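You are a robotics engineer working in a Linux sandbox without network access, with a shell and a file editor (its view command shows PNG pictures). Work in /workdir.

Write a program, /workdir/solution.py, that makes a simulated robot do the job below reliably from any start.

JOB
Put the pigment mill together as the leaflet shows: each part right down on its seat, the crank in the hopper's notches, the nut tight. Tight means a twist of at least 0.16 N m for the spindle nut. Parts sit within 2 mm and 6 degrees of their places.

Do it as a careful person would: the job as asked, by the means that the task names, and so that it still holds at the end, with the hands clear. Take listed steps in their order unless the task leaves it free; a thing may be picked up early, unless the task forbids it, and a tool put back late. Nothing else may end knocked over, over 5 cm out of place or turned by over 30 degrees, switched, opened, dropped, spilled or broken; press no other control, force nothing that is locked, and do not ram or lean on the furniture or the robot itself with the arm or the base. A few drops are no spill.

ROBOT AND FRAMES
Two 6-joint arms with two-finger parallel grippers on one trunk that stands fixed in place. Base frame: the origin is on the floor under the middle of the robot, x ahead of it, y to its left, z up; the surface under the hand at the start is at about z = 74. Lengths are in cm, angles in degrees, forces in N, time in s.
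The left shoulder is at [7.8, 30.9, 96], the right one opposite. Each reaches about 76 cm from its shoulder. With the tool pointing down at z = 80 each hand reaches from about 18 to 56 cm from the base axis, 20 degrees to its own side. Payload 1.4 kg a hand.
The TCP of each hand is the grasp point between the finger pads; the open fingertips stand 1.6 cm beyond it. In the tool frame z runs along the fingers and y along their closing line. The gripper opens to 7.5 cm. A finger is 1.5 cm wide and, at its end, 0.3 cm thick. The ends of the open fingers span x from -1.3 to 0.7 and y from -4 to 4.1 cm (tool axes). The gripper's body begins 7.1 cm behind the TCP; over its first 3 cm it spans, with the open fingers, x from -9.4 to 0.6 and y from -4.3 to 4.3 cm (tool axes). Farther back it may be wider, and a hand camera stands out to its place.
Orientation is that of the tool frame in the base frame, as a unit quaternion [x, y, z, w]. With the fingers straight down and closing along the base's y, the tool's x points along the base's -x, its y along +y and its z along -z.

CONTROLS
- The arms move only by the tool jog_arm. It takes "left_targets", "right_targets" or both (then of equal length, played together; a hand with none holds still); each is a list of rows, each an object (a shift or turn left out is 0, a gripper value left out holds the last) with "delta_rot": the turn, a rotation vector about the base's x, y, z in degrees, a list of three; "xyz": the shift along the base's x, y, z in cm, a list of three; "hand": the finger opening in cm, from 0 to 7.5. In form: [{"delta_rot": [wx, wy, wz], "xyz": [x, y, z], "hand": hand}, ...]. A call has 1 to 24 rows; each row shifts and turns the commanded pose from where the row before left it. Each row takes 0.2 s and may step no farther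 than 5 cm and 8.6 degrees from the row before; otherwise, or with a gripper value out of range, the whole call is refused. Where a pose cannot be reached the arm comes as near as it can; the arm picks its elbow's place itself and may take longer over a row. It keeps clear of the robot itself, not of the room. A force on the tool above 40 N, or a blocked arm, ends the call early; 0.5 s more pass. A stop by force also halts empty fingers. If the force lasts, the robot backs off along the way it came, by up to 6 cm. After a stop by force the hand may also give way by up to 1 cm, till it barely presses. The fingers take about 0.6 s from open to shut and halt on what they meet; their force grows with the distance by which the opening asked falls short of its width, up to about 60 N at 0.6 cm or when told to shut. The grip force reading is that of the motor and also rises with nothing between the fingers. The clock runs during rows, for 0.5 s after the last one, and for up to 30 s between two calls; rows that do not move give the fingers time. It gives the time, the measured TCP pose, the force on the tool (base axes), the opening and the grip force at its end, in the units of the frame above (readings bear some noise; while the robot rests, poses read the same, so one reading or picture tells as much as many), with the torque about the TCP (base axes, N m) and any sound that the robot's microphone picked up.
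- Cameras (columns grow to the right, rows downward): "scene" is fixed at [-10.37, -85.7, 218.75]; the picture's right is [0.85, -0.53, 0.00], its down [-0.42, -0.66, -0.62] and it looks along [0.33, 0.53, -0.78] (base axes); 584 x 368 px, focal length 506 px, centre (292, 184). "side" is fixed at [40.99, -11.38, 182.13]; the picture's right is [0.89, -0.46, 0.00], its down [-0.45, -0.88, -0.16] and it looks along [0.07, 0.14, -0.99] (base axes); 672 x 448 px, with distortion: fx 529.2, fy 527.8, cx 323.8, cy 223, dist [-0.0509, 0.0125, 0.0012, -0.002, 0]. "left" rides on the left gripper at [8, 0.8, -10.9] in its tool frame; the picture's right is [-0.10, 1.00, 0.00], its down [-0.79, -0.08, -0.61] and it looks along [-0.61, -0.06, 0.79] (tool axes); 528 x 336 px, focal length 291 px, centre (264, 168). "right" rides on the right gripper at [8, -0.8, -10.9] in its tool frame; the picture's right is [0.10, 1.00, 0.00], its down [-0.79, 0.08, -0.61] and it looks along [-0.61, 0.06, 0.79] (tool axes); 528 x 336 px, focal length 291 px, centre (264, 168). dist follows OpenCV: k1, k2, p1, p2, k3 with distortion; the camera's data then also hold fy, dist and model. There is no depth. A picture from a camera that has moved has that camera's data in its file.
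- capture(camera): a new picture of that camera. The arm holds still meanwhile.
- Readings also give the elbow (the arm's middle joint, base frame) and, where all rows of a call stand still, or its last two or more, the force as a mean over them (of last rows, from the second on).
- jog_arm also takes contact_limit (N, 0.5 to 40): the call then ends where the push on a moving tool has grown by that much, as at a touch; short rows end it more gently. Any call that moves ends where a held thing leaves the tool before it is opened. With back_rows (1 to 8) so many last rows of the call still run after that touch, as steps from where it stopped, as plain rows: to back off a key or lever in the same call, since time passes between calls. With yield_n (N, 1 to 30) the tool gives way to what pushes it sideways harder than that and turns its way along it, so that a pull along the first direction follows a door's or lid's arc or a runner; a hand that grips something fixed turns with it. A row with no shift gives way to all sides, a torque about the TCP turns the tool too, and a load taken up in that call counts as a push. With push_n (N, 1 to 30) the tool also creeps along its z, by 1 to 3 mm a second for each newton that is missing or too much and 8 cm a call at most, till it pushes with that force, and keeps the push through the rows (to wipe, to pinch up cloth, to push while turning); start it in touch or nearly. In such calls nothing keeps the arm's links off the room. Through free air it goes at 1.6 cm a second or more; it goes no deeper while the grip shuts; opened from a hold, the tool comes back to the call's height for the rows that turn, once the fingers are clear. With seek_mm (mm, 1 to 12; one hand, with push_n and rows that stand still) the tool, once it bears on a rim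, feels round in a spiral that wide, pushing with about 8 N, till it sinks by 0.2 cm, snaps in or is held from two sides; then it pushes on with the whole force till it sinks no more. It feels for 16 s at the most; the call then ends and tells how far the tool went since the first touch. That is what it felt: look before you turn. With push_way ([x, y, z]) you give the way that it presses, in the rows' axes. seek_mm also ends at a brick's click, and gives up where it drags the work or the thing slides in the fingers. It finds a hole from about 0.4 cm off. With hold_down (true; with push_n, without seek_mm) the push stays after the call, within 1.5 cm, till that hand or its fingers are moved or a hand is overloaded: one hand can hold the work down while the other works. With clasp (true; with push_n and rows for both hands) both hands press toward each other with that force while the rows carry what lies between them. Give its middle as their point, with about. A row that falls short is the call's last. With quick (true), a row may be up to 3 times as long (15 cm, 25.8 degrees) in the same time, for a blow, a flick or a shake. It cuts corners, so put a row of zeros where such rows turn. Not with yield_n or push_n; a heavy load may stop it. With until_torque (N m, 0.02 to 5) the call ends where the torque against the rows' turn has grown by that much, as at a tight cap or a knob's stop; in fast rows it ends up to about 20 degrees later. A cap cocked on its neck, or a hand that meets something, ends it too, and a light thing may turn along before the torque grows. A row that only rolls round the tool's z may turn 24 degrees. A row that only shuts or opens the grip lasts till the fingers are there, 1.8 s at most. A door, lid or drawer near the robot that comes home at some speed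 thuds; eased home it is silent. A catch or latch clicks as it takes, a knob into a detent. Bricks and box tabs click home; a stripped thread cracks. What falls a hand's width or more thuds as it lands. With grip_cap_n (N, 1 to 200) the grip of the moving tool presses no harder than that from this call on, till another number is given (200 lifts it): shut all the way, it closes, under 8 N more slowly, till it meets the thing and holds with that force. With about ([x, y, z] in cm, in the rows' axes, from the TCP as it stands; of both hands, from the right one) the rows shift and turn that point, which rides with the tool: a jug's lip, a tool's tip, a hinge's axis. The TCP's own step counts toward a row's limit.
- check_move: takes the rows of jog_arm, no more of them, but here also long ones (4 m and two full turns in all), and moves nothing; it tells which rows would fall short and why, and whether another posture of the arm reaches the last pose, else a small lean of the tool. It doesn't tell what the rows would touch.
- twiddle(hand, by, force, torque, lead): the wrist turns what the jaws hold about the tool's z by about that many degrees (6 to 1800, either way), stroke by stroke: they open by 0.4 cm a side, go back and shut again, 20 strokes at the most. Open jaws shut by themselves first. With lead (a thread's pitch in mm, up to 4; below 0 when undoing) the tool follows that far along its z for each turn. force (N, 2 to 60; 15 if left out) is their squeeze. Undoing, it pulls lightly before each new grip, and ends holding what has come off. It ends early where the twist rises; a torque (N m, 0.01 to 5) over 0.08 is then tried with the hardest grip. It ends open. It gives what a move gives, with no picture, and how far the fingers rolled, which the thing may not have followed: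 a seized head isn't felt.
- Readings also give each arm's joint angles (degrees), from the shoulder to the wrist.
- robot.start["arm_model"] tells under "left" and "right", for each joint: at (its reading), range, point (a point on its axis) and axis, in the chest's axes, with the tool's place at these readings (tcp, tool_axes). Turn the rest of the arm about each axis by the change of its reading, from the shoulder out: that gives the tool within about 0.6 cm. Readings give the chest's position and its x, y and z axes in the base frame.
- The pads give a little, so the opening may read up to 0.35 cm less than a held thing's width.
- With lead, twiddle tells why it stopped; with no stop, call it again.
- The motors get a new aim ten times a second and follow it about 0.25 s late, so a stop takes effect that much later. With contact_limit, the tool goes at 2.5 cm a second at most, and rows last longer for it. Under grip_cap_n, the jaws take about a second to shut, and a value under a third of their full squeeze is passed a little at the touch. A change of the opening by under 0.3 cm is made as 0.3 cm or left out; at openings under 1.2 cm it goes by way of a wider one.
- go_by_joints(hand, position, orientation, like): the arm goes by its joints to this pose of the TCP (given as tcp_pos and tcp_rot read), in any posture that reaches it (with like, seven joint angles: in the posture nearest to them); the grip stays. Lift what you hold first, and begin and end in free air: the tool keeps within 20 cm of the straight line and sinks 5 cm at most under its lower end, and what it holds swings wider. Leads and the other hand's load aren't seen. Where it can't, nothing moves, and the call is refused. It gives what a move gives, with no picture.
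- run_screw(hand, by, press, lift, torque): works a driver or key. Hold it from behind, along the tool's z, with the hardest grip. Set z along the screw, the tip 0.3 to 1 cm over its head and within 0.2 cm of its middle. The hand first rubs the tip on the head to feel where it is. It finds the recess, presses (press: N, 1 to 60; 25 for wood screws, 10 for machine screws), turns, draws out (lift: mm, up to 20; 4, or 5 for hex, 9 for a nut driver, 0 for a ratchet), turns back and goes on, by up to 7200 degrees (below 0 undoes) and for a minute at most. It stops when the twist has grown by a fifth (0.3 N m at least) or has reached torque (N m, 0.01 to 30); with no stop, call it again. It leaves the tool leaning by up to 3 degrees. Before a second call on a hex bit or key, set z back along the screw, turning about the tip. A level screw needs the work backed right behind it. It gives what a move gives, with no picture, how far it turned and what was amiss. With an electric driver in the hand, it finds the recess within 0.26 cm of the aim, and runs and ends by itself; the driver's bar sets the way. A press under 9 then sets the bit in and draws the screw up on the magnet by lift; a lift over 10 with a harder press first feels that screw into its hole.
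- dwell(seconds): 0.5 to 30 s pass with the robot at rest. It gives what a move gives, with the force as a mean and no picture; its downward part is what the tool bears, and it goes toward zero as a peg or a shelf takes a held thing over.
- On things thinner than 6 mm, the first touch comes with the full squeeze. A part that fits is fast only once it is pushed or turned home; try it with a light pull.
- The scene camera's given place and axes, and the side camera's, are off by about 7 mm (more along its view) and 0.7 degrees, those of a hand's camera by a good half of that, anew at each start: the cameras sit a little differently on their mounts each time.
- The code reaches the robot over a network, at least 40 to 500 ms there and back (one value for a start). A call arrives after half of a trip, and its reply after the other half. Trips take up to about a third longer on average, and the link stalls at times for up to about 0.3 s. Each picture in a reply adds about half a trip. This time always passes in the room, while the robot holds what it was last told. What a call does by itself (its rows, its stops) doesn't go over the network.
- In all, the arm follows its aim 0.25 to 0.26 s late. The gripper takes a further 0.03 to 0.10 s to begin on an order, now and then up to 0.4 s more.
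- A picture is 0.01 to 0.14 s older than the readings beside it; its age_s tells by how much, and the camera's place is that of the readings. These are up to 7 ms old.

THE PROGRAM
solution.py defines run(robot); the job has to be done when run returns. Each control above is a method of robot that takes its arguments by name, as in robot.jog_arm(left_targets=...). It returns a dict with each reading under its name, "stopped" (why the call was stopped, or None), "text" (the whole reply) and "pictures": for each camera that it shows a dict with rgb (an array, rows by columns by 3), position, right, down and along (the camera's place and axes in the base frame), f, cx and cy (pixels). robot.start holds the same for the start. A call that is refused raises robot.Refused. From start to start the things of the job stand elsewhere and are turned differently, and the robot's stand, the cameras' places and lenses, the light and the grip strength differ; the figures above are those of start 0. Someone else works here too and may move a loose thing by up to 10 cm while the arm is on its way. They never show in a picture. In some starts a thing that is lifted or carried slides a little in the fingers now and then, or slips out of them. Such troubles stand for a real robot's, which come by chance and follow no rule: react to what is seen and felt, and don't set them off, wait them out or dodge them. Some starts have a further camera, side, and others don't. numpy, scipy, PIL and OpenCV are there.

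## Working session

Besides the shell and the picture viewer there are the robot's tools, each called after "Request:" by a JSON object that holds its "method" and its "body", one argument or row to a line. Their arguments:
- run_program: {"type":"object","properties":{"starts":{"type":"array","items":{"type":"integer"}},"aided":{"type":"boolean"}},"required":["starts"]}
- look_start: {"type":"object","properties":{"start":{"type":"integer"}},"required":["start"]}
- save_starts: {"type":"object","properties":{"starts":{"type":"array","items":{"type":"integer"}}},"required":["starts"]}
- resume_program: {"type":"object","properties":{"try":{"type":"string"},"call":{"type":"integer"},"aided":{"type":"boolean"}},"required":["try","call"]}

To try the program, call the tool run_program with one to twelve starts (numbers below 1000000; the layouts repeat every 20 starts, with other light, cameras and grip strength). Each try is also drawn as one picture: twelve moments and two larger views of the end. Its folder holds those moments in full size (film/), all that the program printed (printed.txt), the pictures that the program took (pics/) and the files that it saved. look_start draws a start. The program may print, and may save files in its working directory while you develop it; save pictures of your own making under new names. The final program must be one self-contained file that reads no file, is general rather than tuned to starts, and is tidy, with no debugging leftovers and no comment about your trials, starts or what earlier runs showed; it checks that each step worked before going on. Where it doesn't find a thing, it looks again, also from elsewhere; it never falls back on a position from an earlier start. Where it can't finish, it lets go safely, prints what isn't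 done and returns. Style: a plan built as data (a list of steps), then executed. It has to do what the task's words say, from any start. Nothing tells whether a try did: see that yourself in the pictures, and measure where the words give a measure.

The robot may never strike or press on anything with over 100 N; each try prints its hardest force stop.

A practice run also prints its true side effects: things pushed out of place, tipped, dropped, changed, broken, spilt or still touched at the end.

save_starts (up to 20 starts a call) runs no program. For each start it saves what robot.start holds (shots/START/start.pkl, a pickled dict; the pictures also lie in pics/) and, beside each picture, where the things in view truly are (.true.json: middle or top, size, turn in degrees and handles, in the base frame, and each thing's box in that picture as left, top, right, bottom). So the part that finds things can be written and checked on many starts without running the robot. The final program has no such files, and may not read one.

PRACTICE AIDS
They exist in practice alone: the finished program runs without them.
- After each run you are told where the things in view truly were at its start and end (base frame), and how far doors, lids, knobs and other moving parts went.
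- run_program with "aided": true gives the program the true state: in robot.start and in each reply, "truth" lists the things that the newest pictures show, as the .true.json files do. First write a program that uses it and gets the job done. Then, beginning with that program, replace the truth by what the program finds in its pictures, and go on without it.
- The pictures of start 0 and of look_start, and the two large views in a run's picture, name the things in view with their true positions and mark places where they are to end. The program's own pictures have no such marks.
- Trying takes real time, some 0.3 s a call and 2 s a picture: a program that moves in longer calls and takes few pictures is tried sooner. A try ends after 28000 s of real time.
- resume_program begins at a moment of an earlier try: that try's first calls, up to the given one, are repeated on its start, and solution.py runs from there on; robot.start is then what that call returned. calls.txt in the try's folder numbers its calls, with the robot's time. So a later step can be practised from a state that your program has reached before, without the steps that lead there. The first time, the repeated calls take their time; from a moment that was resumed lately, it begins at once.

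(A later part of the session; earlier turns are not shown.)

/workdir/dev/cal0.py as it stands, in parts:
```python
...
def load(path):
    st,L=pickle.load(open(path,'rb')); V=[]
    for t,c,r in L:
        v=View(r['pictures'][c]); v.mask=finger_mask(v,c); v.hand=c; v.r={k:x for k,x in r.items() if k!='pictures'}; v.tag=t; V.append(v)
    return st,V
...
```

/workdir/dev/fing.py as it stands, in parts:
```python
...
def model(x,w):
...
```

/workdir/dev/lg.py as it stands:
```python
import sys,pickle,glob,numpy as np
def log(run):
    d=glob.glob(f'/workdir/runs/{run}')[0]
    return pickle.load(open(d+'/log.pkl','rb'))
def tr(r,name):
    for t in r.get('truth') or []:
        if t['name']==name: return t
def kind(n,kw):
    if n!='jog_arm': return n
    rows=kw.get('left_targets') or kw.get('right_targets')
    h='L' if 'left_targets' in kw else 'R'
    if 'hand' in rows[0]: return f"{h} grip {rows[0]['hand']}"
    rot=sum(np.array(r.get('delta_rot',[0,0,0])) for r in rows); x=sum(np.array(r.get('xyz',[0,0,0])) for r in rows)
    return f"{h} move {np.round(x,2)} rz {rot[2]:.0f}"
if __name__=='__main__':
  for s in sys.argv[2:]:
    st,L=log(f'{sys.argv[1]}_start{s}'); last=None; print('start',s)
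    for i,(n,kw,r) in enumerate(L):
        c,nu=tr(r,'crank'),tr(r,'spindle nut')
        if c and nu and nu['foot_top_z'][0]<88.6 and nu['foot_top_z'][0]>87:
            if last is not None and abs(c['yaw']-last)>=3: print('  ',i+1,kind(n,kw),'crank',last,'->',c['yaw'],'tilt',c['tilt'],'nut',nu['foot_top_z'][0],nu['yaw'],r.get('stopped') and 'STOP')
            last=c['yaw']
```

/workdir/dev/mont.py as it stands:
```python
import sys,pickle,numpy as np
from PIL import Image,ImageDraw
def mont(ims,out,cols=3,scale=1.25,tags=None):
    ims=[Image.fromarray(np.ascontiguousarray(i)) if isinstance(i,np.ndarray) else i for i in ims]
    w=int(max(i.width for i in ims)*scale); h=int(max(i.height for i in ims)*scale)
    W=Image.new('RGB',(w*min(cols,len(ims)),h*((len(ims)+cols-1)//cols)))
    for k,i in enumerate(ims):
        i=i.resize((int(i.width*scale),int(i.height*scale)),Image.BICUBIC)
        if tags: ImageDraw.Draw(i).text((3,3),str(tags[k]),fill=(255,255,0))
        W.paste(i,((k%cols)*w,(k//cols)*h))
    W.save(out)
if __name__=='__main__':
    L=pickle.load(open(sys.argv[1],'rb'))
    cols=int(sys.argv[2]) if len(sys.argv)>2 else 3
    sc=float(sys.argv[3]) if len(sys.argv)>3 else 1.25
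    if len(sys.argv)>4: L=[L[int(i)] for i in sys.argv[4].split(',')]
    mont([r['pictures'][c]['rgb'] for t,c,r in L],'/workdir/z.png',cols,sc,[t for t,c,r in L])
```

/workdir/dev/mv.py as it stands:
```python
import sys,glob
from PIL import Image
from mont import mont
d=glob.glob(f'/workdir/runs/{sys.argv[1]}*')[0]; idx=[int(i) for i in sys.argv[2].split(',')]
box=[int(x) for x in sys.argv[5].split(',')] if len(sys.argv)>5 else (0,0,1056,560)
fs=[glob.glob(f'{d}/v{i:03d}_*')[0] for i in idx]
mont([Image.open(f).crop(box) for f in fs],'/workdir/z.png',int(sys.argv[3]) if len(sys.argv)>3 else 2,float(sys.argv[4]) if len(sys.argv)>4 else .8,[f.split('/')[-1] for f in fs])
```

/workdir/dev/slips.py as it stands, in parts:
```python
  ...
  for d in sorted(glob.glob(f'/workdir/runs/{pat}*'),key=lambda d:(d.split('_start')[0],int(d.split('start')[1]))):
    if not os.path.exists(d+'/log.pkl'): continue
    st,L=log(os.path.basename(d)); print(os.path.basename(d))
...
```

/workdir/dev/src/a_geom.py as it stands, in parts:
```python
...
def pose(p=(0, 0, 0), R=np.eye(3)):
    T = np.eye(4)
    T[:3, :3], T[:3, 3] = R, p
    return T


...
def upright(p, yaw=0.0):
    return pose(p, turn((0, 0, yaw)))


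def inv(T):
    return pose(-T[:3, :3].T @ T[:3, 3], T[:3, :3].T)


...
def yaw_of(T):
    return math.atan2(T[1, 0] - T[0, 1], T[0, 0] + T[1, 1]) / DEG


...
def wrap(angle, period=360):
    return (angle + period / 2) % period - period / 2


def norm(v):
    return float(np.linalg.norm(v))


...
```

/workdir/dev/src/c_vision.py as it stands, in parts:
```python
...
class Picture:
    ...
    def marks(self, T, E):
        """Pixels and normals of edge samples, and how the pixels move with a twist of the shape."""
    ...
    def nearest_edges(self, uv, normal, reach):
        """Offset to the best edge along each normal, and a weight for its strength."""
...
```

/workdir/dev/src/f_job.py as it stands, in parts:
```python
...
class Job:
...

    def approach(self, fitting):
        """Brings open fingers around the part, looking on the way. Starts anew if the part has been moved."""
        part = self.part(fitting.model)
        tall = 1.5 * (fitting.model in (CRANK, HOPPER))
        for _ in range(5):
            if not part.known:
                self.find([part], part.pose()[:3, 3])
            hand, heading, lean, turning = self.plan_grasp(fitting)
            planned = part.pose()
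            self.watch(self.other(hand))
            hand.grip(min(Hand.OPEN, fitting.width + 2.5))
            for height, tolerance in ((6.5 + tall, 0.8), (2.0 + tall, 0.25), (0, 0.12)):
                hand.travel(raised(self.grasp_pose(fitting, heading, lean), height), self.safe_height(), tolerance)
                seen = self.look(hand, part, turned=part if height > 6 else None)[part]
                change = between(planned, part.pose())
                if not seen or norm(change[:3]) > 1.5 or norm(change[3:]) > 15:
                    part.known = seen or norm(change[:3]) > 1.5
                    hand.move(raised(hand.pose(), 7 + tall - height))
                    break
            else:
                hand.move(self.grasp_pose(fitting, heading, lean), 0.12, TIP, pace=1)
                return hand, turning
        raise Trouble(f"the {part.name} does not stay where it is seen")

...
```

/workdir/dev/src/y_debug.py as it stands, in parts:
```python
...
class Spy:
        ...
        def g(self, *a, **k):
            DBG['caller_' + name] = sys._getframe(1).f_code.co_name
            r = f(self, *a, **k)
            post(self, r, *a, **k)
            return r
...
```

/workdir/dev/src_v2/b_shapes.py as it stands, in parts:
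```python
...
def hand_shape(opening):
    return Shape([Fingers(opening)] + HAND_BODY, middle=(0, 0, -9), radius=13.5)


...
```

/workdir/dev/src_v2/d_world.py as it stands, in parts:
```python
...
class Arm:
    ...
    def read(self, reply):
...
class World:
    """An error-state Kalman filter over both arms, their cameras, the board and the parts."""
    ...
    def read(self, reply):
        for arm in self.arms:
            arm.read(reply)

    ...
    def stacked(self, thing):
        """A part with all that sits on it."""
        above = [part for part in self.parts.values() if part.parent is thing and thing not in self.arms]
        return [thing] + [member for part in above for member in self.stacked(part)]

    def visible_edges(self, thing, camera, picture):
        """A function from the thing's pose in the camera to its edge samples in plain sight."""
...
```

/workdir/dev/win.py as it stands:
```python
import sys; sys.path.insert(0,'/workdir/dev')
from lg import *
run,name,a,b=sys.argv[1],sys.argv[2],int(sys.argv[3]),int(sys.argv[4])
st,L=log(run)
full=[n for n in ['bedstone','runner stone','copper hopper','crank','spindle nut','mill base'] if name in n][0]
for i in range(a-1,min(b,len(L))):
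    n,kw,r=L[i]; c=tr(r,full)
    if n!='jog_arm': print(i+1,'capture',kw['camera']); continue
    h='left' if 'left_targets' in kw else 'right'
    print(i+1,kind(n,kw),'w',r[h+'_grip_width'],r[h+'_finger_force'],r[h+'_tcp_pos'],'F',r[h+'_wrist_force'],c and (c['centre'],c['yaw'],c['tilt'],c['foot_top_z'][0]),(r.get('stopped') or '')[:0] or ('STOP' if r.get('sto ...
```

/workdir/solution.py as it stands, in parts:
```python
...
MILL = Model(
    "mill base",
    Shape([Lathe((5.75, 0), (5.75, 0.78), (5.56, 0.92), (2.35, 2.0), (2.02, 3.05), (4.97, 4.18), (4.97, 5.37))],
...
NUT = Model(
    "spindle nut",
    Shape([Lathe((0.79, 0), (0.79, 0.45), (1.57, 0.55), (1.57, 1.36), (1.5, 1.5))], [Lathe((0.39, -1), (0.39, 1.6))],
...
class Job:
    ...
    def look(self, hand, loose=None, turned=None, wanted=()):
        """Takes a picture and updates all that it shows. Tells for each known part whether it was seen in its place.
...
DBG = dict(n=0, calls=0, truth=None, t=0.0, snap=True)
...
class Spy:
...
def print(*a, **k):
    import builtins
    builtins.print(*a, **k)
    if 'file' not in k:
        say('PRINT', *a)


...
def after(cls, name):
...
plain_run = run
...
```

```bash
cd /workdir/dev; python3 win.py 015_start24 bedstone 52 92 | cut -c1-220;  python3 win.py 015_start24 bedstone 134 147 | cut -c1-220
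```

```text
52 L move [-0.06  0.04 -1.72] rz 0 w 5.47 55.7 [53.82, -2.47, 85.9] F [-0.7, 0.0, 0.3] ([54.3, -2.0, 84.4], -90.0, 0, 83.4) 
53 L move [-0.07  0.05 -1.9 ] rz 0 w 5.47 55.7 [53.79, -2.42, 84.06] F [-0.5, -0.2, 0.3] ([54.2, -2.0, 82.6], -90.0, 0, 81.5) 
54 capture left
55 capture right
56 L move [ 0.07  0.22 -0.38] rz -1 w 5.47 55.6 [54.21, -2.56, 83.82] F [-5.0, 2.7, -0.7] ([54.6, -2.2, 82.3], -90.0, 0, 81.3) 
57 L move [-0.22  0.27  0.12] rz 2 w 5.47 55.8 [53.82, -2.32, 83.53] F [2.4, -1.0, -1.9] ([54.3, -1.9, 81.9], -90.0, 0, 80.9) 
58 L move [ 0.18 -0.06  0.42] rz -0 w 5.47 55.9 [53.97, -2.39, 83.91] F [-2.0, 0.3, -2.7] ([54.4, -1.9, 82.2], -90.0, 0, 81.2) 
59 L move [ 0.02 -0.01 -0.82] rz -0 w 5.47 55.6 [53.93, -2.28, 83.43] F [-3.1, 1.6, 0.4] ([54.3, -1.8, 81.9], -90.0, 1, 80.9) 
60 L move [-0.04  0.02 -0.53] rz -0 w 5.47 56.4 [54.04, -2.35, 83.25] F [-0.4, 0.7, 4.7] ([54.5, -1.9, 81.8], -90.0, 0, 80.8) 
61 L move [ 0.06 -0.04 -0.34] rz -0 w 5.47 56.1 [54.07, -2.34, 83.13] F [-9.4, 5.7, 8.9] ([54.5, -1.9, 81.8], -90.0, 0, 80.8) 
62 capture left
63 capture right
64 L move [-0.04  0.02  0.78] rz 0 w 5.47 56.5 [54.04, -2.43, 83.3] F [-1.2, -0.3, 3.0] ([54.5, -2.0, 81.8], -90.0, 0, 80.8) 
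65 L move [-0.19 -0.1   0.5 ] rz -1 w 5.47 56.0 [53.96, -2.34, 83.53] F [3.6, -4.1, -1.9] ([54.4, -1.9, 81.9], -90.0, 1, 80.8) 
66 L move [0.37 0.08 0.41] rz 1 w 5.47 55.9 [53.85, -2.28, 83.62] F [5.8, -2.8, -1.9] ([54.2, -1.8, 81.9], -91.0, 1, 80.9) 
67 capture left
68 capture right
69 L move [ 0.11 -0.23  0.54] rz 1 w 5.47 56.5 [53.95, -2.36, 84.06] F [1.4, -1.5, -2.6] ([54.4, -1.8, 82.4], -90.0, 0, 81.3) 
70 L move [-0.19  0.13 -0.98] rz -0 w 5.47 56.2 [53.93, -2.38, 83.74] F [-2.2, 2.3, -0.2] ([54.4, -1.8, 82.2], -90.0, 0, 81.2) 
71 L move [-0.    0.   -0.35] rz -0 w 5.47 56.4 [54.04, -2.34, 83.53] F [0.0, -0.3, 0.8] ([54.5, -1.8, 82.0], -90.0, 0, 81.0) 
72 L move [ 0.   -0.   -0.34] rz -0 w 5.47 56.3 [54.06, -2.36, 83.36] F [-0.5, 1.3, 3.3] ([54.5, -1.9, 81.9], -90.0, 0, 80.9) 
73 L move [-0.02  0.01 -0.38] rz -0 w 5.47 56.3 [54.01, -2.39, 83.19] F [-3.3, 1.0, 7.2] ([54.5, -1.9, 81.8], -90.0, 0, 80.8) 
74 capture left
75 capture right
76 L move [-0.03  0.02  0.84] rz 0 w 5.47 56.7 [54.0, -2.45, 83.33] F [-3.1, 0.8, -1.1] ([54.4, -2.0, 81.8], -90.0, 0, 80.7) 
77 L move [-0.16 -0.15  0.5 ] rz -1 w 5.43 54.6 [54.23, -2.64, 84.03] F [-4.1, 1.9, -1.9] ([54.6, -2.0, 82.3], -92.0, 1, 81.2) 
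78 L move [-0.31  0.23 -0.26] rz -0 w 5.43 54.7 [53.93, -2.38, 83.72] F [-0.8, 0.1, -1.5] ([54.3, -1.9, 81.9], -93.0, 1, 80.8) 
79 capture left
80 capture right
81 L move [ 0.2  -0.01  0.05] rz 4 w 5.43 54.5 [53.96, -2.52, 83.99] F [-5.3, 4.3, -1.5] ([54.4, -1.8, 82.3], -90.0, 0, 81.3) 
82 L move [ 0.44 -0.2   0.41] rz 0 w 5.43 54.0 [54.05, -2.5, 84.13] F [-5.7, 2.9, -0.8] ([54.4, -1.8, 82.4], -89.0, 0, 81.4) 
83 L move [0.02 0.06 0.06] rz -1 w 5.43 54.8 [54.0, -2.48, 84.05] F [2.2, -0.8, -1.1] ([54.4, -1.7, 82.3], -89.0, 0, 81.3) 
84 L move [ 0.05 -0.34  0.23] rz -1 w 5.43 54.0 [54.07, -2.44, 84.0] F [1.2, -0.3, -2.3] ([54.4, -1.8, 82.1], -89.0, 0, 81.1) 
85 L move [-0.21  0.14 -1.06] rz -0 w 5.43 54.1 [54.1, -2.58, 83.57] F [-6.4, 2.9, 0.9] ([54.5, -2.0, 81.8], -90.0, 1, 80.8) 
86 L move [ 0.13 -0.09 -0.4 ] rz -0 w 5.43 54.2 [54.1, -2.61, 83.45] F [-3.1, 2.0, 5.5] ([54.5, -2.0, 81.8], -90.0, 1, 80.8) 
87 L move [-0.    0.   -0.35] rz -0 w 5.43 53.9 [54.1, -2.62, 83.31] F [-8.5, 5.9, 11.5] ([54.5, -2.1, 81.8], -90.0, 1, 80.7) 
88 capture left
89 capture right
90 L move [-0.04  0.02  0.82] rz 0 w 5.43 54.4 [54.08, -2.66, 83.52] F [-3.9, 3.3, 2.0] ([54.5, -2.0, 81.8], -90.0, 1, 80.7) 
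91 L move [-0.06  0.07  0.49] rz 0 w 5.43 54.4 [54.15, -2.78, 83.85] F [-2.6, 1.4, -2.3] ([54.6, -2.0, 82.0], -90.0, 1, 81.0) 
92 L move [-0.1   0.22  0.17] rz 0 w 5.43 54.0 [54.06, -2.59, 84.08] F [-2.9, 1.8, -1.6] ([54.5, -1.8, 82.3], -90.0, 0, 81.3) 
134 capture left
135 capture right
136 L move [ 0.23 -0.19  0.23] rz 6 w 5.43 54.4 [53.76, -2.52, 84.05] F [6.0, -3.8, -2.1] ([54.2, -1.8, 82.2], -92.0, 0, 81.1) 
137 L move [ 0.07  0.05 -0.07] rz 1 w 5.43 54.5 [54.36, -2.83, 84.79] F [-5.1, 3.0, 0.4] ([54.8, -2.1, 83.1], -90.0, 1, 82.0) 
138 L move [ 0.01 -0.07 -0.33] rz -1 w 5.43 54.8 [53.96, -2.48, 84.11] F [1.1, 0.3, 0.1] ([54.4, -1.8, 82.4], -90.0, 0, 81.4) 
139 L move [ 0.11 -0.13  0.1 ] rz -1 w 5.43 54.6 [54.02, -2.52, 84.15] F [-2.4, 1.5, -0.4] ([54.4, -1.8, 82.4], -91.0, 0, 81.4) 
140 L move [-0.09  0.06 -0.58] rz -0 w 5.43 54.5 [54.03, -2.62, 83.75] F [0.4, 0.2, 2.0] ([54.5, -1.9, 82.0], -91.0, 0, 81.0) 
141 L move [ 0.08 -0.05 -0.36] rz -0 w 5.43 54.2 [54.09, -2.65, 83.55] F [-1.7, 2.0, 2.5] ([54.5, -1.9, 81.9], -91.0, 1, 80.8) 
142 L move [-0.    0.   -0.35] rz -0 w 5.43 53.9 [54.02, -2.71, 83.38] F [-3.7, 1.5, 7.6] ([54.5, -2.0, 81.8], -91.0, 1, 80.8) 
143 L move [-0.    0.   -0.35] rz -0 w 5.43 54.2 [53.99, -2.77, 82.72] F [-0.9, 0.0, 0.9] ([54.5, -2.0, 81.0], -91.0, 0, 80.0) 
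144 L move [-0.06  0.04 -0.78] rz -0 w 5.43 54.6 [53.96, -2.77, 82.46] F [-5.4, 2.7, 10.1] ([54.5, -2.0, 80.9], -91.0, 0, 79.9) 
145 L move [-0.    0.   -0.35] rz -0 w 5.43 54.1 [54.0, -2.76, 82.32] F [-5.7, 3.4, 15.6] ([54.5, -2.1, 80.9], -91.0, 0, 79.9) 
146 capture left
147 capture right
```

```bash
cd /workdir/runs/015_start22; ls | grep -v '^v' ; ls pics | head -20; ls pics | wc -l; head -8 calls.txt | cut -c1-200; python3 - <<'EOF'
import pickle
st,L=pickle.load(open('log.pkl','rb'))
print(st.keys()); print(L[1][0],L[1][1],{k:(v if k!='truth' else '...') for k,v in L[1][2].items()}); print(L[0][2].keys(), L[0][2]['pictures'].keys())
EOF
cmp solution.py /workdir/solution.py
```

```text
calls.txt
dbg.txt
film
film.png
log.pkl
pics
printed.txt
solution.py
state_0.pkl
state_1.pkl
state_2.pkl
state_3.pkl
state_4.pkl
state_5.pkl
state_6.pkl
state_7.pkl
state_8.pkl
000_left.json
000_left.png
000_right.json
000_right.png
000_scene.json
000_scene.png
000_side.json
000_side.png
002_left.json
002_left.png
005_right.json
005_right.png
008_right.json
008_right.png
013_left.json
013_left.png
015_left.json
015_left.png
021_left.json
021_left.png
310
1 3.9 s jog_arm
2 4.1 s capture
3 16.8 s jog_arm
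4 16.9 s capture
5 23.9 s jog_arm
6 24.1 s capture
7 26.3 s jog_arm
8 28.2 s jog_arm
dict_keys(['stopped', 'text', 'time_s', 'left_tcp_pos', 'left_tcp_rot', 'left_wrist_force', 'left_wrist_torque', 'left_grip_width', 'left_finger_force', 'left_joint angles', 'left_elbow', 'right_tcp_pos', 'right_tcp_rot', 'right_wrist_force', 'right_wrist_torque', 'right_grip_width', 'right_finger_force', 'right_joint angles', 'right_elbow', 'chest position', 'chest axes', 'truth', 'pictures', 'arm_model'])
capture {'camera': 'left'} {'stopped': None, 'text': 'taken', 'taken': '', 'truth': '...', 'pictures': {'left': {'position': array([ 33.74,  18.19, 104.96]), 'right': array([0.4275, 0.9039, 0.0182]), 'down': array([ 0.5816, -0.2905,  0.7598]), 'along': array([ 0.6921, -0.3142, -0.6499]), 'f': 290.7, 'cx': 264.0, 'cy': 168.0, 'age_s': 0.026}}}
dict_keys(['stopped', 'text', 'time_s', 'left_tcp_pos', 'left_tcp_rot', 'left_wrist_force', 'left_wrist_torque', 'left_grip_width', 'left_finger_force', 'left_joint angles', 'left_elbow', 'right_tcp_pos', 'right_tcp_rot', 'right_wrist_force', 'right_wrist_torque', 'right_grip_width', 'right_finger_force', 'right_joint angles', 'right_elbow', "left joints allow a turn about the tool's z of", 'chest position', 'chest axes', 'truth', 'pictures']) dict_keys([])
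```

```bash
cd /workdir/dev; cat > replay.py <<'EOF'
"""replay.py RUN... : replays a logged run through its own solution.py, and saves the world after each look."""
import sys, os, pickle, glob, importlib.util, tempfile, numpy as np
from PIL import Image
def pics(d, n, r):
    r = dict(r); r['pictures'] = {c: dict(v, rgb=np.array(Image.open(f'{d}/pics/{n:03d}_{c}.png').convert('RGB'))) for c, v in r.get('pictures', {}).items() if os.path.exists(f'{d}/pics/{n:03d}_{c}.png')}
    return r
class Done(BaseException): pass
class Fake:
    class Refused(Exception): pass
    def __init__(s, d):
        s.d = d; s.start, s.L = pickle.load(open(d + '/log.pkl', 'rb')); s.i = 0
    def __getattr__(s, name):
        def call(**kw):
            if s.i >= len(s.L): raise Done
            n, k, r = s.L[s.i]; s.i += 1
            assert n == name, (s.i, n, name)
            return pics(s.d, s.i, r)
        return call
def main(d):
    os.chdir(tempfile.mkdtemp())
    spec = importlib.util.spec_from_file_location('sol', d + '/solution.py'); m = importlib.util.module_from_spec(spec); sys.modules['sol'] = m; spec.loader.exec_module(m)
    m.DBG['snap'] = False
    robot = Fake(d); out = []
    @m.after(m.Job, 'look')
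    def _(job, r, hand, *a, **k):
        w = job.world
        out.append(dict(n=m.DBG['n'] - 1, call=robot.i, hand=hand.name, tag=sys._getframe(2).f_code.co_name + '/' + sys._getframe(3).f_code.co_name + '/' + sys._getframe(4).f_code.co_name, doubt=w.doubt.copy(), board=w.board.local.copy(), truth=m.DBG['truth'],
                        meta=robot.L[robot.i - 1][2]['pictures'][hand.name],
                        arms=[(a.errors.copy(), a.camera.local.copy(), a.angles.copy(), a.reported.copy(), a.opening) for a in w.arms],
                        parts={n: (p.local.copy(), p.known, w.members.index(p.parent) if p.parent else None) for n, p in w.parts.items()}))
        if w.parts['spindle nut'].parent is w.parts['mill base']: raise Done
    try: m.plain_run(m.Spy(robot))
    except Done: pass
    pickle.dump(out, open(d + '/looks.pkl', 'wb')); print(d, len(out), robot.i, len(robot.L))
if __name__ == '__main__':
    for r in sys.argv[1:]:
        for d in sorted(glob.glob('/workdir/runs/' + r)):
            try: main(d)
            except AssertionError as e: print(d, 'diverged', e)
EOF
export OMP_NUM_THREADS=1 OPENBLAS_NUM_THREADS=1
(time python3 replay.py '015_start2[0-5]') > /tmp/r1.txt 2>&1 &
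(time python3 replay.py '015_start2[6-9]' '015_start3*') > /tmp/r2.txt 2>&1; wait; cat /tmp/r1.txt /tmp/r2.txt
```

```text
Traceback (most recent call last):
  File "/workdir/dev/replay.py", line 38, in <module>
    try: main(d)
         ~~~~^^^
  File "/workdir/dev/replay.py", line 32, in main
    try: m.plain_run(m.Spy(robot))
         ~~~~~~~~~~~^^^^^^^^^^^^^^
  File "/workdir/runs/015_start20/solution.py", line 1435, in run
    action(job, *arguments)
    ~~~~~~^^^^^^^^^^^^^^^^^
  File "/workdir/runs/015_start20/solution.py", line 1615, in action
    step[1](job, *a)
    ~~~~~~~^^^^^^^^^
  File "/workdir/runs/015_start20/solution.py", line 1334, in survey
    self.find(list(self.world.parts.values()))
    ~~~~~~~~~^^^^^^^^^^^^^^^^^^^^^^^^^^^^^^^^^
  File "/workdir/runs/015_start20/solution.py", line 1002, in find
    self.look(hand, wanted=parts)
    ~~~~~~~~~^^^^^^^^^^^^^^^^^^^^
  File "/workdir/runs/015_start20/solution.py", line 1519, in g
    r = f(self, *a, **k)
  File "/workdir/runs/015_start20/solution.py", line 1519, in g
    r = f(self, *a, **k)
  File "/workdir/runs/015_start20/solution.py", line 954, in look
    world, camera, picture = self.world, hand.arm.camera, hand.picture()
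                                                          ~~~~~~~~~~~~^^
  File "/workdir/runs/015_start20/solution.py", line 1519, in g
    r = f(self, *a, **k)
  File "/workdir/runs/015_start20/solution.py", line 884, in picture
    return Picture(self.robot.capture(camera=self.name)["pictures"][self.name])
                   ~~~~~~~~~~~~~~~~~~~~~~~~~~~~~~~~~~~~~~~~~~~~~~~~^^^^^^^^^^^
KeyError: 'right'

real	0m8.295s
user	0m7.903s
sys	0m0.231s
Traceback (most recent call last):
  File "/workdir/dev/replay.py", line 38, in <module>
    try: main(d)
         ~~~~^^^
  File "/workdir/dev/replay.py", line 32, in main
    try: m.plain_run(m.Spy(robot))
         ~~~~~~~~~~~^^^^^^^^^^^^^^
  File "/workdir/runs/015_start26/solution.py", line 1435, in run
    action(job, *arguments)
    ~~~~~~^^^^^^^^^^^^^^^^^
  File "/workdir/runs/015_start26/solution.py", line 1615, in action
    step[1](job, *a)
    ~~~~~~~^^^^^^^^^
  File "/workdir/runs/015_start26/solution.py", line 1334, in survey
    self.find(list(self.world.parts.values()))
    ~~~~~~~~~^^^^^^^^^^^^^^^^^^^^^^^^^^^^^^^^^
  File "/workdir/runs/015_start26/solution.py", line 1002, in find
    self.look(hand, wanted=parts)
    ~~~~~~~~~^^^^^^^^^^^^^^^^^^^^
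  File "/workdir/runs/015_start26/solution.py", line 1519, in g
    r = f(self, *a, **k)
  File "/workdir/runs/015_start26/solution.py", line 1519, in g
    r = f(self, *a, **k)
  File "/workdir/runs/015_start26/solution.py", line 954, in look
    world, camera, picture = self.world, hand.arm.camera, hand.picture()
                                                          ~~~~~~~~~~~~^^
  File "/workdir/runs/015_start26/solution.py", line 1519, in g
    r = f(self, *a, **k)
  File "/workdir/runs/015_start26/solution.py", line 884, in picture
    return Picture(self.robot.capture(camera=self.name)["pictures"][self.name])
                   ~~~~~~~~~~~~~~~~~~~~~~~~~~~~~~~~~~~~~~~~~~~~~~~~^^^^^^^^^^^
KeyError: 'right'

real	0m7.611s
user	0m7.350s
sys	0m0.148s
```

```bash
cd /workdir/dev; python3 - <<'EOF'
s=open('replay.py').read()
s=s.replace('''def pics(d, n, r):
    r = dict(r); r['pictures'] = {c: dict(v, rgb=np.array(Image.open(f'{d}/pics/{n:03d}_{c}.png').convert('RGB'))) for c, v in r.get('pictures', {}).items() if os.path.exists(f'{d}/pics/{n:03d}_{c}.png')}
    return r''','''def pics(s, r):
    r = dict(r); P = {}
    for c, v in r.get('pictures', {}).items():
        s.file = s.files.pop(0); assert s.file.endswith(c + '.png'), (s.file, c)
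        P[c] = dict(v, rgb=np.array(Image.open(s.file).convert('RGB')))
    r['pictures'] = P
    return r''')
s=s.replace("s.i = 0\n","s.i = 0\n        s.files = sorted([f for f in glob.glob(d + '/pics/*.png') if '/000_' not in f], key=lambda f: int(f.split('/')[-1].split('_')[0]))\n")
s=s.replace("pics(s.d, s.i, r)","pics(s, r)").replace("call=robot.i,","call=robot.i, file=robot.file,")
open('replay.py','w').write(s)
EOF
export OMP_NUM_THREADS=1 OPENBLAS_NUM_THREADS=1
(time python3 replay.py '015_start2[0-5]') > /tmp/r1.txt 2>&1 &
(time python3 replay.py '015_start2[6-9]' '015_start3*') > /tmp/r2.txt 2>&1; wait; tail -n 12 /tmp/r1.txt /tmp/r2.txt
```

```text
==> /tmp/r1.txt <==
Trouble with the copper hopper: lost sight of the copper hopper.
/workdir/runs/015_start22 114 387 672
/workdir/runs/015_start23 91 300 581
/workdir/runs/015_start24 119 393 683
Trouble with the copper hopper: the left hand was stopped: stopped in row 5 (left hand): the held thing left the tool; the commanded pose is now the measured one.
Trouble with the copper hopper: the left hand was stopped: stopped in row 8 (left hand): the held thing left the tool; the commanded pose is now the measured one.
Trouble with the spindle nut: the right hand was stopped: stopped in row 1 (right hand): the force on the tool passed its limit at 40 N (the readings are from after the stop); the commanded pose is now the measured one.
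/workdir/runs/015_start25 134 449 743

real	6m8.857s
user	6m4.677s
sys	0m1.879s

==> /tmp/r2.txt <==
/workdir/runs/015_start27 93 312 611
/workdir/runs/015_start28 97 340 627
/workdir/runs/015_start29 91 325 605
Trouble with the runner stone: the right hand was stopped: stopped in row 1 (right hand): the force on the tool passed its limit at 40 N (the readings are from after the stop); the commanded pose is now the measured one.
/workdir/runs/015_start30 92 306 591
Trouble with the bedstone: the left hand was stopped: stopped in row 1 (left hand): the force on the tool passed its limit at 40 N (the readings are from after the stop); the commanded pose is now the measured one.
Trouble with the bedstone: the left hand was stopped: stopped in row 8 (left hand): the held thing left the tool; the commanded pose is now the measured one.
/workdir/runs/015_start31 103 341 623

real	4m57.271s
user	4m52.804s
sys	0m1.732s
```

```bash
cd /workdir/dev; cat > ld.py <<'EOF'
import sys, pickle, glob, types, numpy as np
from PIL import Image
def build(files=('a_geom','b_shapes','c_vision','d_world','e_motion','f_job','g_plan')):
    m = types.ModuleType('sol'); sys.modules['sol'] = m
    exec(''.join(open(f'/workdir/dev/src/{f}.py').read() for f in files), m.__dict__); return m
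def looks(run):
    d = glob.glob('/workdir/runs/' + run)[0]
    return pickle.load(open(d + '/log.pkl', 'rb'))[0], pickle.load(open(d + '/looks.pkl', 'rb'))
def world(m, start, L):
    w = m.World(start); w.doubt = L['doubt'].copy(); w.board.local = L['board']
    for a, (e, c, q, rep, op) in zip(w.arms, L['arms']):
        a.errors, a.camera.local, a.angles, a.reported, a.opening, a.cache = e, c, q, rep, op, None; a.shape = m.hand_shape(op)
    for n, (T, known, parent) in L['parts'].items():
        p = w.parts[n]; p.local, p.known, p.parent = T, known, None if parent is None else w.members[parent]
    pic = m.Picture(dict(L['meta'], rgb=np.array(Image.open(L['file']).convert('RGB'))))
    return w, w.arms[L['hand'] == 'right'].camera, pic
def truth(L, name):
    for t in L['truth'] or []:
        if t['name'] == name: return t
EOF
cat > y1.py <<'EOF'
from ld import *
m = build(); np.set_printoptions(suppress=True, precision=2, linewidth=220)
out = []
for run in sys.argv[2:]:
    start, LL = looks(run); psi = 0; last = {}
    for L in LL:
        w, cam, pic = world(m, start, L)
        for t in L['truth'] or []: last[t['name']] = t
        c = w.parts['crank']
        if c.known and c.parent is w.board and 'crank' in last: psi = m.wrap(m.yaw_of(c.pose()) - last['crank']['yaw'])
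        mounted = [p.name for p in w.stacked(w.parts['mill base'])]
        if 'copper hopper' in mounted and c.parent in w.arms: break
        if 'find' in L['tag']: continue
        for name in ('mill base', 'bedstone', 'runner stone', 'copper hopper'):
            p = w.parts[name]
            if not p.known or name not in last: continue
            held = p.parent in w.arms
            top = name == mounted[-1]
            appr = L['tag'].startswith('approach') and p.parent is w.board and name != 'mill base' and m.norm((p.pose() - cam.parent.pose())[:2, 3]) < 5
            if not (held or top or appr): continue
            fit = w.fit(p, cam, pic)
            if fit.score < .35: continue
            edges_at = w.visible_edges(p, cam, pic); S = p.model.symmetry
            yaws = np.arange(-S // 2, S // 2, 3.); prof = []
            for y in yaws:
                T = fit.pose @ m.upright((0, 0, 0), y); E = edges_at(T)
                a = E[:, :2]; radial = np.abs((a * E[:, 3:5]).sum(1)) > .02
                uv, nrm, _ = pic.marks(T, E); off, st = pic.nearest_edges(uv, nrm, 1.2)
                ag = st * np.exp(-(off / .9) ** 2)
                r = np.hypot(*a.T); key = radial | (np.abs(E[:, 5]) > .999) & ((r < 1.4) | (name == 'copper hopper')) & (r > .5) | ((name == 'copper hopper') & (np.abs(E[:, 2] - 2.86) < .01))
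                prof.append((ag.sum(), len(E), ag[key].sum(), key.sum()))
            err = m.wrap(m.yaw_of(cam.pose() @ fit.pose) - psi - last[name]['yaw'], S)
            out.append(dict(run=run, n=L['n'], name=name, mode=('own' if p.parent is cam.parent else 'other') if held else 'top' if top else 'appr', err=err, yaws=yaws, prof=np.array(prof), tag=L['tag'], hand=L['hand'], z=(m.inv(w.parts['mill base'].pose()) @ p.pose())[2, 3], d=m.norm(fit.pose[:3, 3])))
pickle.dump(out, open(sys.argv[1], 'wb'))
EOF
export OMP_NUM_THREADS=1 OPENBLAS_NUM_THREADS=1
time (python3 y1.py /tmp/ya.pkl 015_start2{0,1,2,3,4} > /tmp/r1.txt 2>&1 &
python3 y1.py /tmp/yb.pkl 015_start2{5,6,7,8,9} 015_start3{0,1} > /tmp/r2.txt 2>&1; wait); tail /tmp/r1.txt /tmp/r2.txt
```

```text
==> /tmp/r1.txt <==

==> /tmp/r2.txt <==
real	2m33.255s
user	4m47.977s
sys	0m1.420s
```

```bash
cd /workdir/dev; cat > y2.py <<'EOF'
import pickle, numpy as np
from scipy.ndimage import gaussian_filter1d as g
O = pickle.load(open('/tmp/ya.pkl','rb')) + pickle.load(open('/tmp/yb.pkl','rb'))
wrap = lambda a, p: (a + p/2) % p - p/2
def st(e): e=np.abs(e); return f"med {np.median(e):4.1f} p90 {np.percentile(e,90):4.1f} >5:{(e>5).mean():.2f} >9:{(e>9).mean():.2f}"
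for name in ('mill base','bedstone','runner stone','copper hopper'):
    for mode in ('appr','own','other','top'):
        X=[o for o in O if o['name']==name and o['mode']==mode]
        if not X: continue
        S=180 if name=='copper hopper' else 90
        print(name,mode,len(X),'keys',np.median([o['prof'][len(o['prof'])//2,3] for o in X]),'| now',st([o['err'] for o in X]))
        for lab,f in (('all',lambda p:p[:,0]/(p[:,1]+10)),('key',lambda p:p[:,2]/(p[:,3]+5)),('keysum',lambda p:p[:,2]-.3*p[:,3])):
            print('      ',lab,st([wrap(o['err']+o['yaws'][g(f(o['prof']),.7,mode='wrap').argmax()],S) for o in X]))
EOF
python3 y2.py
```

```text
mill base top 262 keys 12.0 | now med  0.3 p90  0.7 >5:0.00 >9:0.00
       all med  8.3 p90 39.2 >5:0.53 >9:0.47
       key med  5.6 p90 44.8 >5:0.51 >9:0.45
       keysum med  6.2 p90 44.8 >5:0.53 >9:0.46
bedstone appr 45 keys 24.0 | now med  0.5 p90  1.0 >5:0.00 >9:0.00
       all med  1.1 p90 12.6 >5:0.24 >9:0.11
       key med  0.8 p90 14.8 >5:0.29 >9:0.13
       keysum med  0.9 p90 23.3 >5:0.31 >9:0.16
bedstone own 108 keys 23.0 | now med  0.8 p90  3.7 >5:0.00 >9:0.00
       all med  4.3 p90 19.2 >5:0.44 >9:0.21
       key med  4.2 p90 26.7 >5:0.43 >9:0.27
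       keysum med  4.2 p90 27.1 >5:0.42 >9:0.26
bedstone other 95 keys 1.0 | now med  0.9 p90  4.3 >5:0.02 >9:0.00
       all med 19.0 p90 39.1 >5:0.88 >9:0.78
       key med 38.3 p90 44.6 >5:0.92 >9:0.89
       keysum med 38.3 p90 44.6 >5:0.94 >9:0.89
bedstone top 273 keys 2.0 | now med  0.5 p90  2.6 >5:0.00 >9:0.00
       all med  8.9 p90 33.5 >5:0.60 >9:0.49
       key med 31.7 p90 44.8 >5:0.66 >9:0.63
       keysum med 32.3 p90 44.8 >5:0.67 >9:0.63
runner stone appr 38 keys 45.0 | now med  0.1 p90  0.3 >5:0.00 >9:0.00
       all med  0.1 p90  0.3 >5:0.00 >9:0.00
       key med  0.1 p90  0.3 >5:0.00 >9:0.00
       keysum med  0.1 p90  0.3 >5:0.00 >9:0.00
runner stone own 109 keys 45.0 | now med  0.4 p90  1.1 >5:0.00 >9:0.00
       all med  0.4 p90  1.1 >5:0.00 >9:0.00
       key med  0.4 p90  1.1 >5:0.00 >9:0.00
       keysum med  0.4 p90  1.1 >5:0.00 >9:0.00
runner stone other 97 keys 0.0 | now med  0.5 p90  0.8 >5:0.00 >9:0.00
       all med 20.2 p90 42.0 >5:0.91 >9:0.79
       key med 44.5 p90 44.9 >5:1.00 >9:1.00
       keysum med 44.5 p90 44.9 >5:1.00 >9:1.00
runner stone top 203 keys 42.0 | now med  0.4 p90  2.8 >5:0.02 >9:0.00
       all med  0.6 p90 20.9 >5:0.24 >9:0.20
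       key med  0.7 p90 44.3 >5:0.26 >9:0.25
       keysum med  0.7 p90 44.5 >5:0.26 >9:0.25
copper hopper appr 52 keys 43.0 | now med  0.8 p90  4.5 >5:0.10 >9:0.06
       all med  0.8 p90  1.3 >5:0.04 >9:0.02
       key med  0.9 p90 34.3 >5:0.25 >9:0.19
       keysum med  0.8 p90  4.5 >5:0.10 >9:0.04
copper hopper own 98 keys 37.0 | now med  1.2 p90  4.3 >5:0.08 >9:0.08
       all med  1.2 p90  2.9 >5:0.05 >9:0.05
       key med  1.2 p90  6.2 >5:0.10 >9:0.10
       keysum med  1.2 p90  2.8 >5:0.05 >9:0.05
copper hopper other 83 keys 27.0 | now med  0.9 p90  9.9 >5:0.11 >9:0.11
       all med  1.6 p90 14.3 >5:0.19 >9:0.18
       key med 49.9 p90 72.3 >5:0.58 >9:0.57
       keysum med  3.5 p90 67.6 >5:0.46 >9:0.45
copper hopper top 36 keys 44.0 | now med  0.7 p90  1.2 >5:0.00 >9:0.00
       all med  0.7 p90  1.4 >5:0.00 >9:0.00
       key med  0.8 p90 34.2 >5:0.19 >9:0.19
       keysum med  0.7 p90  1.4 >5:0.03 >9:0.03
```

```bash
cd /workdir/dev; cat > y3.py <<'EOF'
import pickle, numpy as np
np.set_printoptions(suppress=True, precision=2, linewidth=250)
O = pickle.load(open('/tmp/ya.pkl','rb')) + pickle.load(open('/tmp/yb.pkl','rb'))
wrap = lambda a, p: (a + p/2) % p - p/2
G=np.arange(-30,31,3)
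print(G)
for name,mode in (('bedstone','appr'),('bedstone','own'),('runner stone','own'),('copper hopper','appr'),('copper hopper','own'),('copper hopper','other')):
    S=180 if name=='copper hopper' else 90
    X=[o for o in O if o['name']==name and o['mode']==mode]
    P=np.array([np.interp(G,o['err']+o['yaws'],o['prof'][:,2]/(o['prof'][:,3]+1e-3),period=S) for o in X])
    print(name,mode); print(P.mean(0))
for o in O:
    if o['name']=='bedstone' and o['mode']=='appr':
        p=o['prof']; print(o['run'],o['n'],round(o['d'],1),round(o['err'],1), np.interp(G,o['err']+o['yaws'],p[:,2]/(p[:,3]+1e-3),period=90))
EOF
python3 y3.py
```

```text
[-30 -27 -24 -21 -18 -15 -12  -9  -6  -3   0   3   6   9  12  15  18  21  24  27  30]
bedstone appr
[0.28 0.29 0.31 0.34 0.36 0.39 0.42 0.46 0.5  0.54 0.57 0.55 0.5  0.45 0.42 0.4  0.37 0.34 0.32 0.3  0.3 ]
bedstone own
[0.28 0.3  0.32 0.33 0.34 0.36 0.38 0.4  0.42 0.43 0.44 0.44 0.43 0.41 0.38 0.37 0.36 0.34 0.33 0.33 0.32]
runner stone own
[0.39 0.41 0.43 0.45 0.46 0.48 0.51 0.56 0.62 0.7  0.77 0.67 0.56 0.48 0.45 0.4  0.37 0.33 0.29 0.3  0.34]
copper hopper appr
[0.53 0.52 0.53 0.54 0.53 0.54 0.55 0.57 0.58 0.62 0.69 0.6  0.61 0.58 0.55 0.51 0.49 0.46 0.44 0.42 0.4 ]
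copper hopper own
[0.52 0.53 0.54 0.54 0.55 0.56 0.55 0.56 0.56 0.61 0.64 0.56 0.52 0.49 0.45 0.44 0.41 0.38 0.36 0.35 0.33]
copper hopper other
[0.63 0.64 0.66 0.66 0.68 0.68 0.68 0.68 0.66 0.67 0.74 0.7  0.63 0.61 0.62 0.62 0.61 0.6  0.59 0.59 0.58]
015_start20 3 17.2 0.8 [0.17 0.2  0.21 0.26 0.28 0.32 0.37 0.42 0.5  0.63 0.73 0.7  0.59 0.48 0.39 0.34 0.32 0.28 0.22 0.19 0.19]
015_start20 4 15.0 0.9 [0.32 0.33 0.33 0.36 0.39 0.43 0.44 0.45 0.52 0.57 0.58 0.57 0.54 0.53 0.52 0.47 0.42 0.4  0.38 0.37 0.35]
015_start20 5 14.6 0.4 [0.33 0.35 0.34 0.37 0.44 0.49 0.53 0.55 0.53 0.55 0.55 0.58 0.57 0.55 0.52 0.51 0.51 0.5  0.47 0.43 0.42]
015_start21 3 17.1 0.5 [0.18 0.17 0.19 0.21 0.28 0.34 0.38 0.44 0.53 0.62 0.67 0.64 0.55 0.45 0.38 0.34 0.28 0.27 0.24 0.19 0.18]
015_start21 4 15.0 0.3 [0.24 0.27 0.3  0.33 0.35 0.38 0.42 0.46 0.47 0.46 0.47 0.46 0.46 0.45 0.41 0.36 0.34 0.36 0.34 0.3  0.26]
015_start21 5 14.0 0.5 [0.23 0.24 0.24 0.24 0.22 0.19 0.18 0.18 0.2  0.23 0.27 0.28 0.26 0.25 0.27 0.24 0.3  0.28 0.24 0.22 0.24]
015_start22 3 17.9 -0.0 [0.23 0.26 0.29 0.3  0.31 0.33 0.41 0.51 0.57 0.71 0.78 0.7  0.57 0.49 0.43 0.38 0.36 0.29 0.26 0.24 0.24]
015_start22 4 15.4 0.2 [0.28 0.32 0.4  0.4  0.41 0.41 0.44 0.45 0.47 0.54 0.58 0.58 0.51 0.49 0.51 0.47 0.39 0.34 0.34 0.3  0.35]
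015_start22 5 15.0 0.4 [0.46 0.48 0.45 0.44 0.48 0.48 0.46 0.49 0.54 0.6  0.64 0.65 0.58 0.55 0.51 0.51 0.49 0.42 0.42 0.42 0.41]
015_start23 3 17.9 0.4 [0.25 0.24 0.25 0.3  0.34 0.43 0.46 0.51 0.58 0.65 0.71 0.64 0.57 0.5  0.46 0.43 0.39 0.34 0.29 0.26 0.25]
015_start23 4 15.6 0.1 [0.32 0.28 0.35 0.43 0.45 0.44 0.49 0.57 0.62 0.62 0.6  0.59 0.56 0.54 0.48 0.44 0.41 0.37 0.38 0.36 0.34]
015_start23 5 15.0 0.2 [0.27 0.33 0.39 0.5  0.53 0.58 0.54 0.59 0.61 0.61 0.58 0.54 0.54 0.56 0.54 0.5  0.49 0.5  0.49 0.5  0.48]
015_start24 5 17.6 -0.0 [0.24 0.23 0.25 0.24 0.3  0.34 0.38 0.48 0.57 0.69 0.78 0.69 0.56 0.45 0.41 0.37 0.36 0.3  0.23 0.22 0.19]
015_start24 6 15.2 0.1 [0.28 0.26 0.31 0.38 0.42 0.46 0.46 0.51 0.52 0.53 0.58 0.58 0.52 0.47 0.42 0.41 0.38 0.34 0.3  0.27 0.29]
015_start24 7 14.3 0.1 [0.36 0.39 0.4  0.41 0.4  0.5  0.5  0.52 0.53 0.55 0.55 0.54 0.53 0.51 0.49 0.45 0.42 0.44 0.47 0.41 0.42]
015_start25 3 18.4 0.7 [0.3  0.27 0.25 0.28 0.3  0.33 0.38 0.46 0.55 0.65 0.71 0.68 0.57 0.48 0.41 0.38 0.32 0.27 0.23 0.22 0.22]
015_start25 4 16.1 0.7 [0.38 0.31 0.33 0.39 0.43 0.45 0.47 0.5  0.52 0.53 0.52 0.49 0.45 0.45 0.44 0.44 0.45 0.39 0.34 0.35 0.32]
015_start25 5 15.5 0.6 [0.17 0.13 0.22 0.28 0.28 0.28 0.22 0.17 0.13 0.11 0.13 0.14 0.14 0.12 0.13 0.15 0.14 0.13 0.14 0.14 0.15]
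015_start26 3 18.4 -0.1 [0.3  0.26 0.28 0.33 0.3  0.34 0.45 0.47 0.54 0.68 0.77 0.7  0.58 0.48 0.48 0.38 0.39 0.36 0.31 0.3  0.28]
015_start26 4 15.9 -0.0 [0.35 0.35 0.29 0.3  0.42 0.52 0.49 0.57 0.57 0.63 0.65 0.61 0.54 0.55 0.53 0.54 0.48 0.41 0.37 0.35 0.4 ]
015_start26 5 15.2 0.0 [0.43 0.37 0.44 0.5  0.53 0.54 0.53 0.55 0.6  0.58 0.64 0.6  0.58 0.54 0.51 0.48 0.44 0.42 0.39 0.38 0.42]
015_start26 8 18.2 0.4 [0.29 0.3  0.3  0.32 0.28 0.29 0.35 0.49 0.59 0.67 0.76 0.7  0.57 0.48 0.43 0.39 0.35 0.36 0.29 0.32 0.29]
015_start26 9 16.0 0.5 [0.35 0.33 0.4  0.46 0.46 0.47 0.49 0.52 0.55 0.56 0.61 0.62 0.59 0.55 0.5  0.48 0.45 0.42 0.4  0.42 0.44]
015_start26 10 15.1 0.8 [0.48 0.49 0.49 0.51 0.52 0.5  0.49 0.5  0.5  0.54 0.62 0.66 0.65 0.61 0.54 0.48 0.46 0.46 0.43 0.46 0.49]
015_start27 3 18.0 0.1 [0.2  0.2  0.2  0.26 0.32 0.36 0.42 0.48 0.56 0.62 0.65 0.63 0.56 0.48 0.41 0.37 0.34 0.29 0.26 0.25 0.23]
015_start27 5 17.5 0.6 [0.23 0.19 0.17 0.24 0.29 0.32 0.35 0.41 0.5  0.58 0.62 0.6  0.53 0.43 0.38 0.36 0.33 0.28 0.22 0.2  0.19]
015_start27 6 15.0 0.4 [0.3  0.33 0.32 0.34 0.3  0.32 0.37 0.41 0.38 0.33 0.3  0.28 0.31 0.35 0.34 0.37 0.35 0.32 0.33 0.34 0.33]
015_start27 7 14.4 0.5 [0.22 0.3  0.31 0.28 0.26 0.24 0.24 0.23 0.21 0.19 0.19 0.18 0.19 0.2  0.21 0.23 0.23 0.25 0.27 0.26 0.26]
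015_start28 3 18.2 -0.5 [0.2  0.24 0.26 0.24 0.28 0.31 0.36 0.46 0.6  0.7  0.73 0.63 0.52 0.43 0.4  0.39 0.34 0.29 0.24 0.19 0.17]
015_start28 4 15.5 -0.6 [0.26 0.28 0.33 0.36 0.39 0.42 0.44 0.49 0.53 0.54 0.55 0.52 0.45 0.4  0.39 0.42 0.4  0.37 0.34 0.32 0.31]
015_start28 5 15.0 -0.5 [0.35 0.31 0.33 0.37 0.4  0.39 0.35 0.4  0.4  0.42 0.43 0.43 0.4  0.36 0.36 0.35 0.34 0.33 0.32 0.33 0.33]
015_start29 3 17.5 -0.1 [0.19 0.17 0.18 0.24 0.27 0.32 0.36 0.42 0.54 0.68 0.77 0.67 0.53 0.42 0.38 0.36 0.36 0.29 0.24 0.19 0.2 ]
015_start29 4 15.4 -0.2 [0.28 0.28 0.32 0.38 0.43 0.48 0.52 0.54 0.51 0.54 0.54 0.51 0.48 0.44 0.41 0.41 0.4  0.35 0.34 0.33 0.35]
015_start29 5 14.5 -0.2 [0.39 0.41 0.41 0.42 0.44 0.44 0.48 0.49 0.51 0.56 0.56 0.55 0.56 0.47 0.49 0.46 0.44 0.41 0.38 0.37 0.37]
015_start30 3 17.6 0.6 [0.22 0.22 0.22 0.26 0.31 0.36 0.38 0.45 0.53 0.64 0.71 0.69 0.58 0.48 0.43 0.37 0.33 0.31 0.25 0.22 0.23]
015_start30 4 15.5 0.6 [0.34 0.36 0.4  0.42 0.42 0.45 0.47 0.49 0.54 0.59 0.59 0.55 0.51 0.51 0.48 0.46 0.38 0.35 0.36 0.35 0.32]
015_start30 5 14.5 0.6 [0.29 0.3  0.32 0.34 0.37 0.41 0.45 0.5  0.51 0.5  0.51 0.53 0.53 0.52 0.49 0.48 0.45 0.41 0.41 0.43 0.41]
015_start31 3 18.1 -1.4 [0.23 0.25 0.28 0.33 0.39 0.44 0.48 0.53 0.6  0.65 0.66 0.62 0.55 0.47 0.42 0.37 0.31 0.26 0.23 0.22 0.24]
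015_start31 4 15.9 -1.8 [0.4  0.38 0.38 0.38 0.39 0.43 0.43 0.45 0.45 0.43 0.44 0.44 0.46 0.45 0.42 0.41 0.39 0.37 0.35 0.35 0.34]
015_start31 6 17.6 0.8 [0.21 0.22 0.24 0.28 0.33 0.33 0.35 0.41 0.5  0.62 0.7  0.67 0.56 0.46 0.4  0.36 0.37 0.35 0.32 0.26 0.21]
015_start31 7 15.7 0.5 [0.33 0.38 0.39 0.4  0.41 0.43 0.45 0.45 0.5  0.49 0.47 0.43 0.41 0.39 0.39 0.39 0.36 0.34 0.34 0.34 0.35]
015_start31 8 14.8 0.6 [0.16 0.15 0.17 0.17 0.17 0.2  0.22 0.24 0.25 0.22 0.23 0.23 0.22 0.22 0.2  0.18 0.19 0.19 0.19 0.19 0.22]
015_start31 11 17.8 1.3 [0.2  0.22 0.21 0.24 0.3  0.36 0.39 0.42 0.5  0.61 0.7  0.69 0.59 0.49 0.42 0.39 0.34 0.3  0.29 0.27 0.26]
015_start31 12 15.8 1.1 [0.28 0.29 0.34 0.38 0.42 0.44 0.46 0.49 0.49 0.49 0.48 0.48 0.47 0.46 0.45 0.45 0.4  0.38 0.37 0.36 0.34]
015_start31 13 15.0 1.1 [0.3  0.34 0.36 0.35 0.34 0.35 0.37 0.39 0.39 0.39 0.38 0.4  0.38 0.36 0.36 0.34 0.34 0.31 0.3  0.3  0.3 ]
```

```bash
cd /workdir/dev; python3 mv.py 015_start20 3,4,5,6,7,9 3 1.3 330,0,780,400; ls /workdir/runs/015_start20 | head -20
```

```text
calls.txt
dbg.txt
film
film.png
log.pkl
looks.pkl
pics
printed.txt
solution.py
state_0.pkl
state_1.pkl
state_2.pkl
state_3.pkl
state_4.pkl
state_5.pkl
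state_6.pkl
state_7.pkl
state_8.pkl
v000_l_find.jpg
v001_r_find.jpg
```

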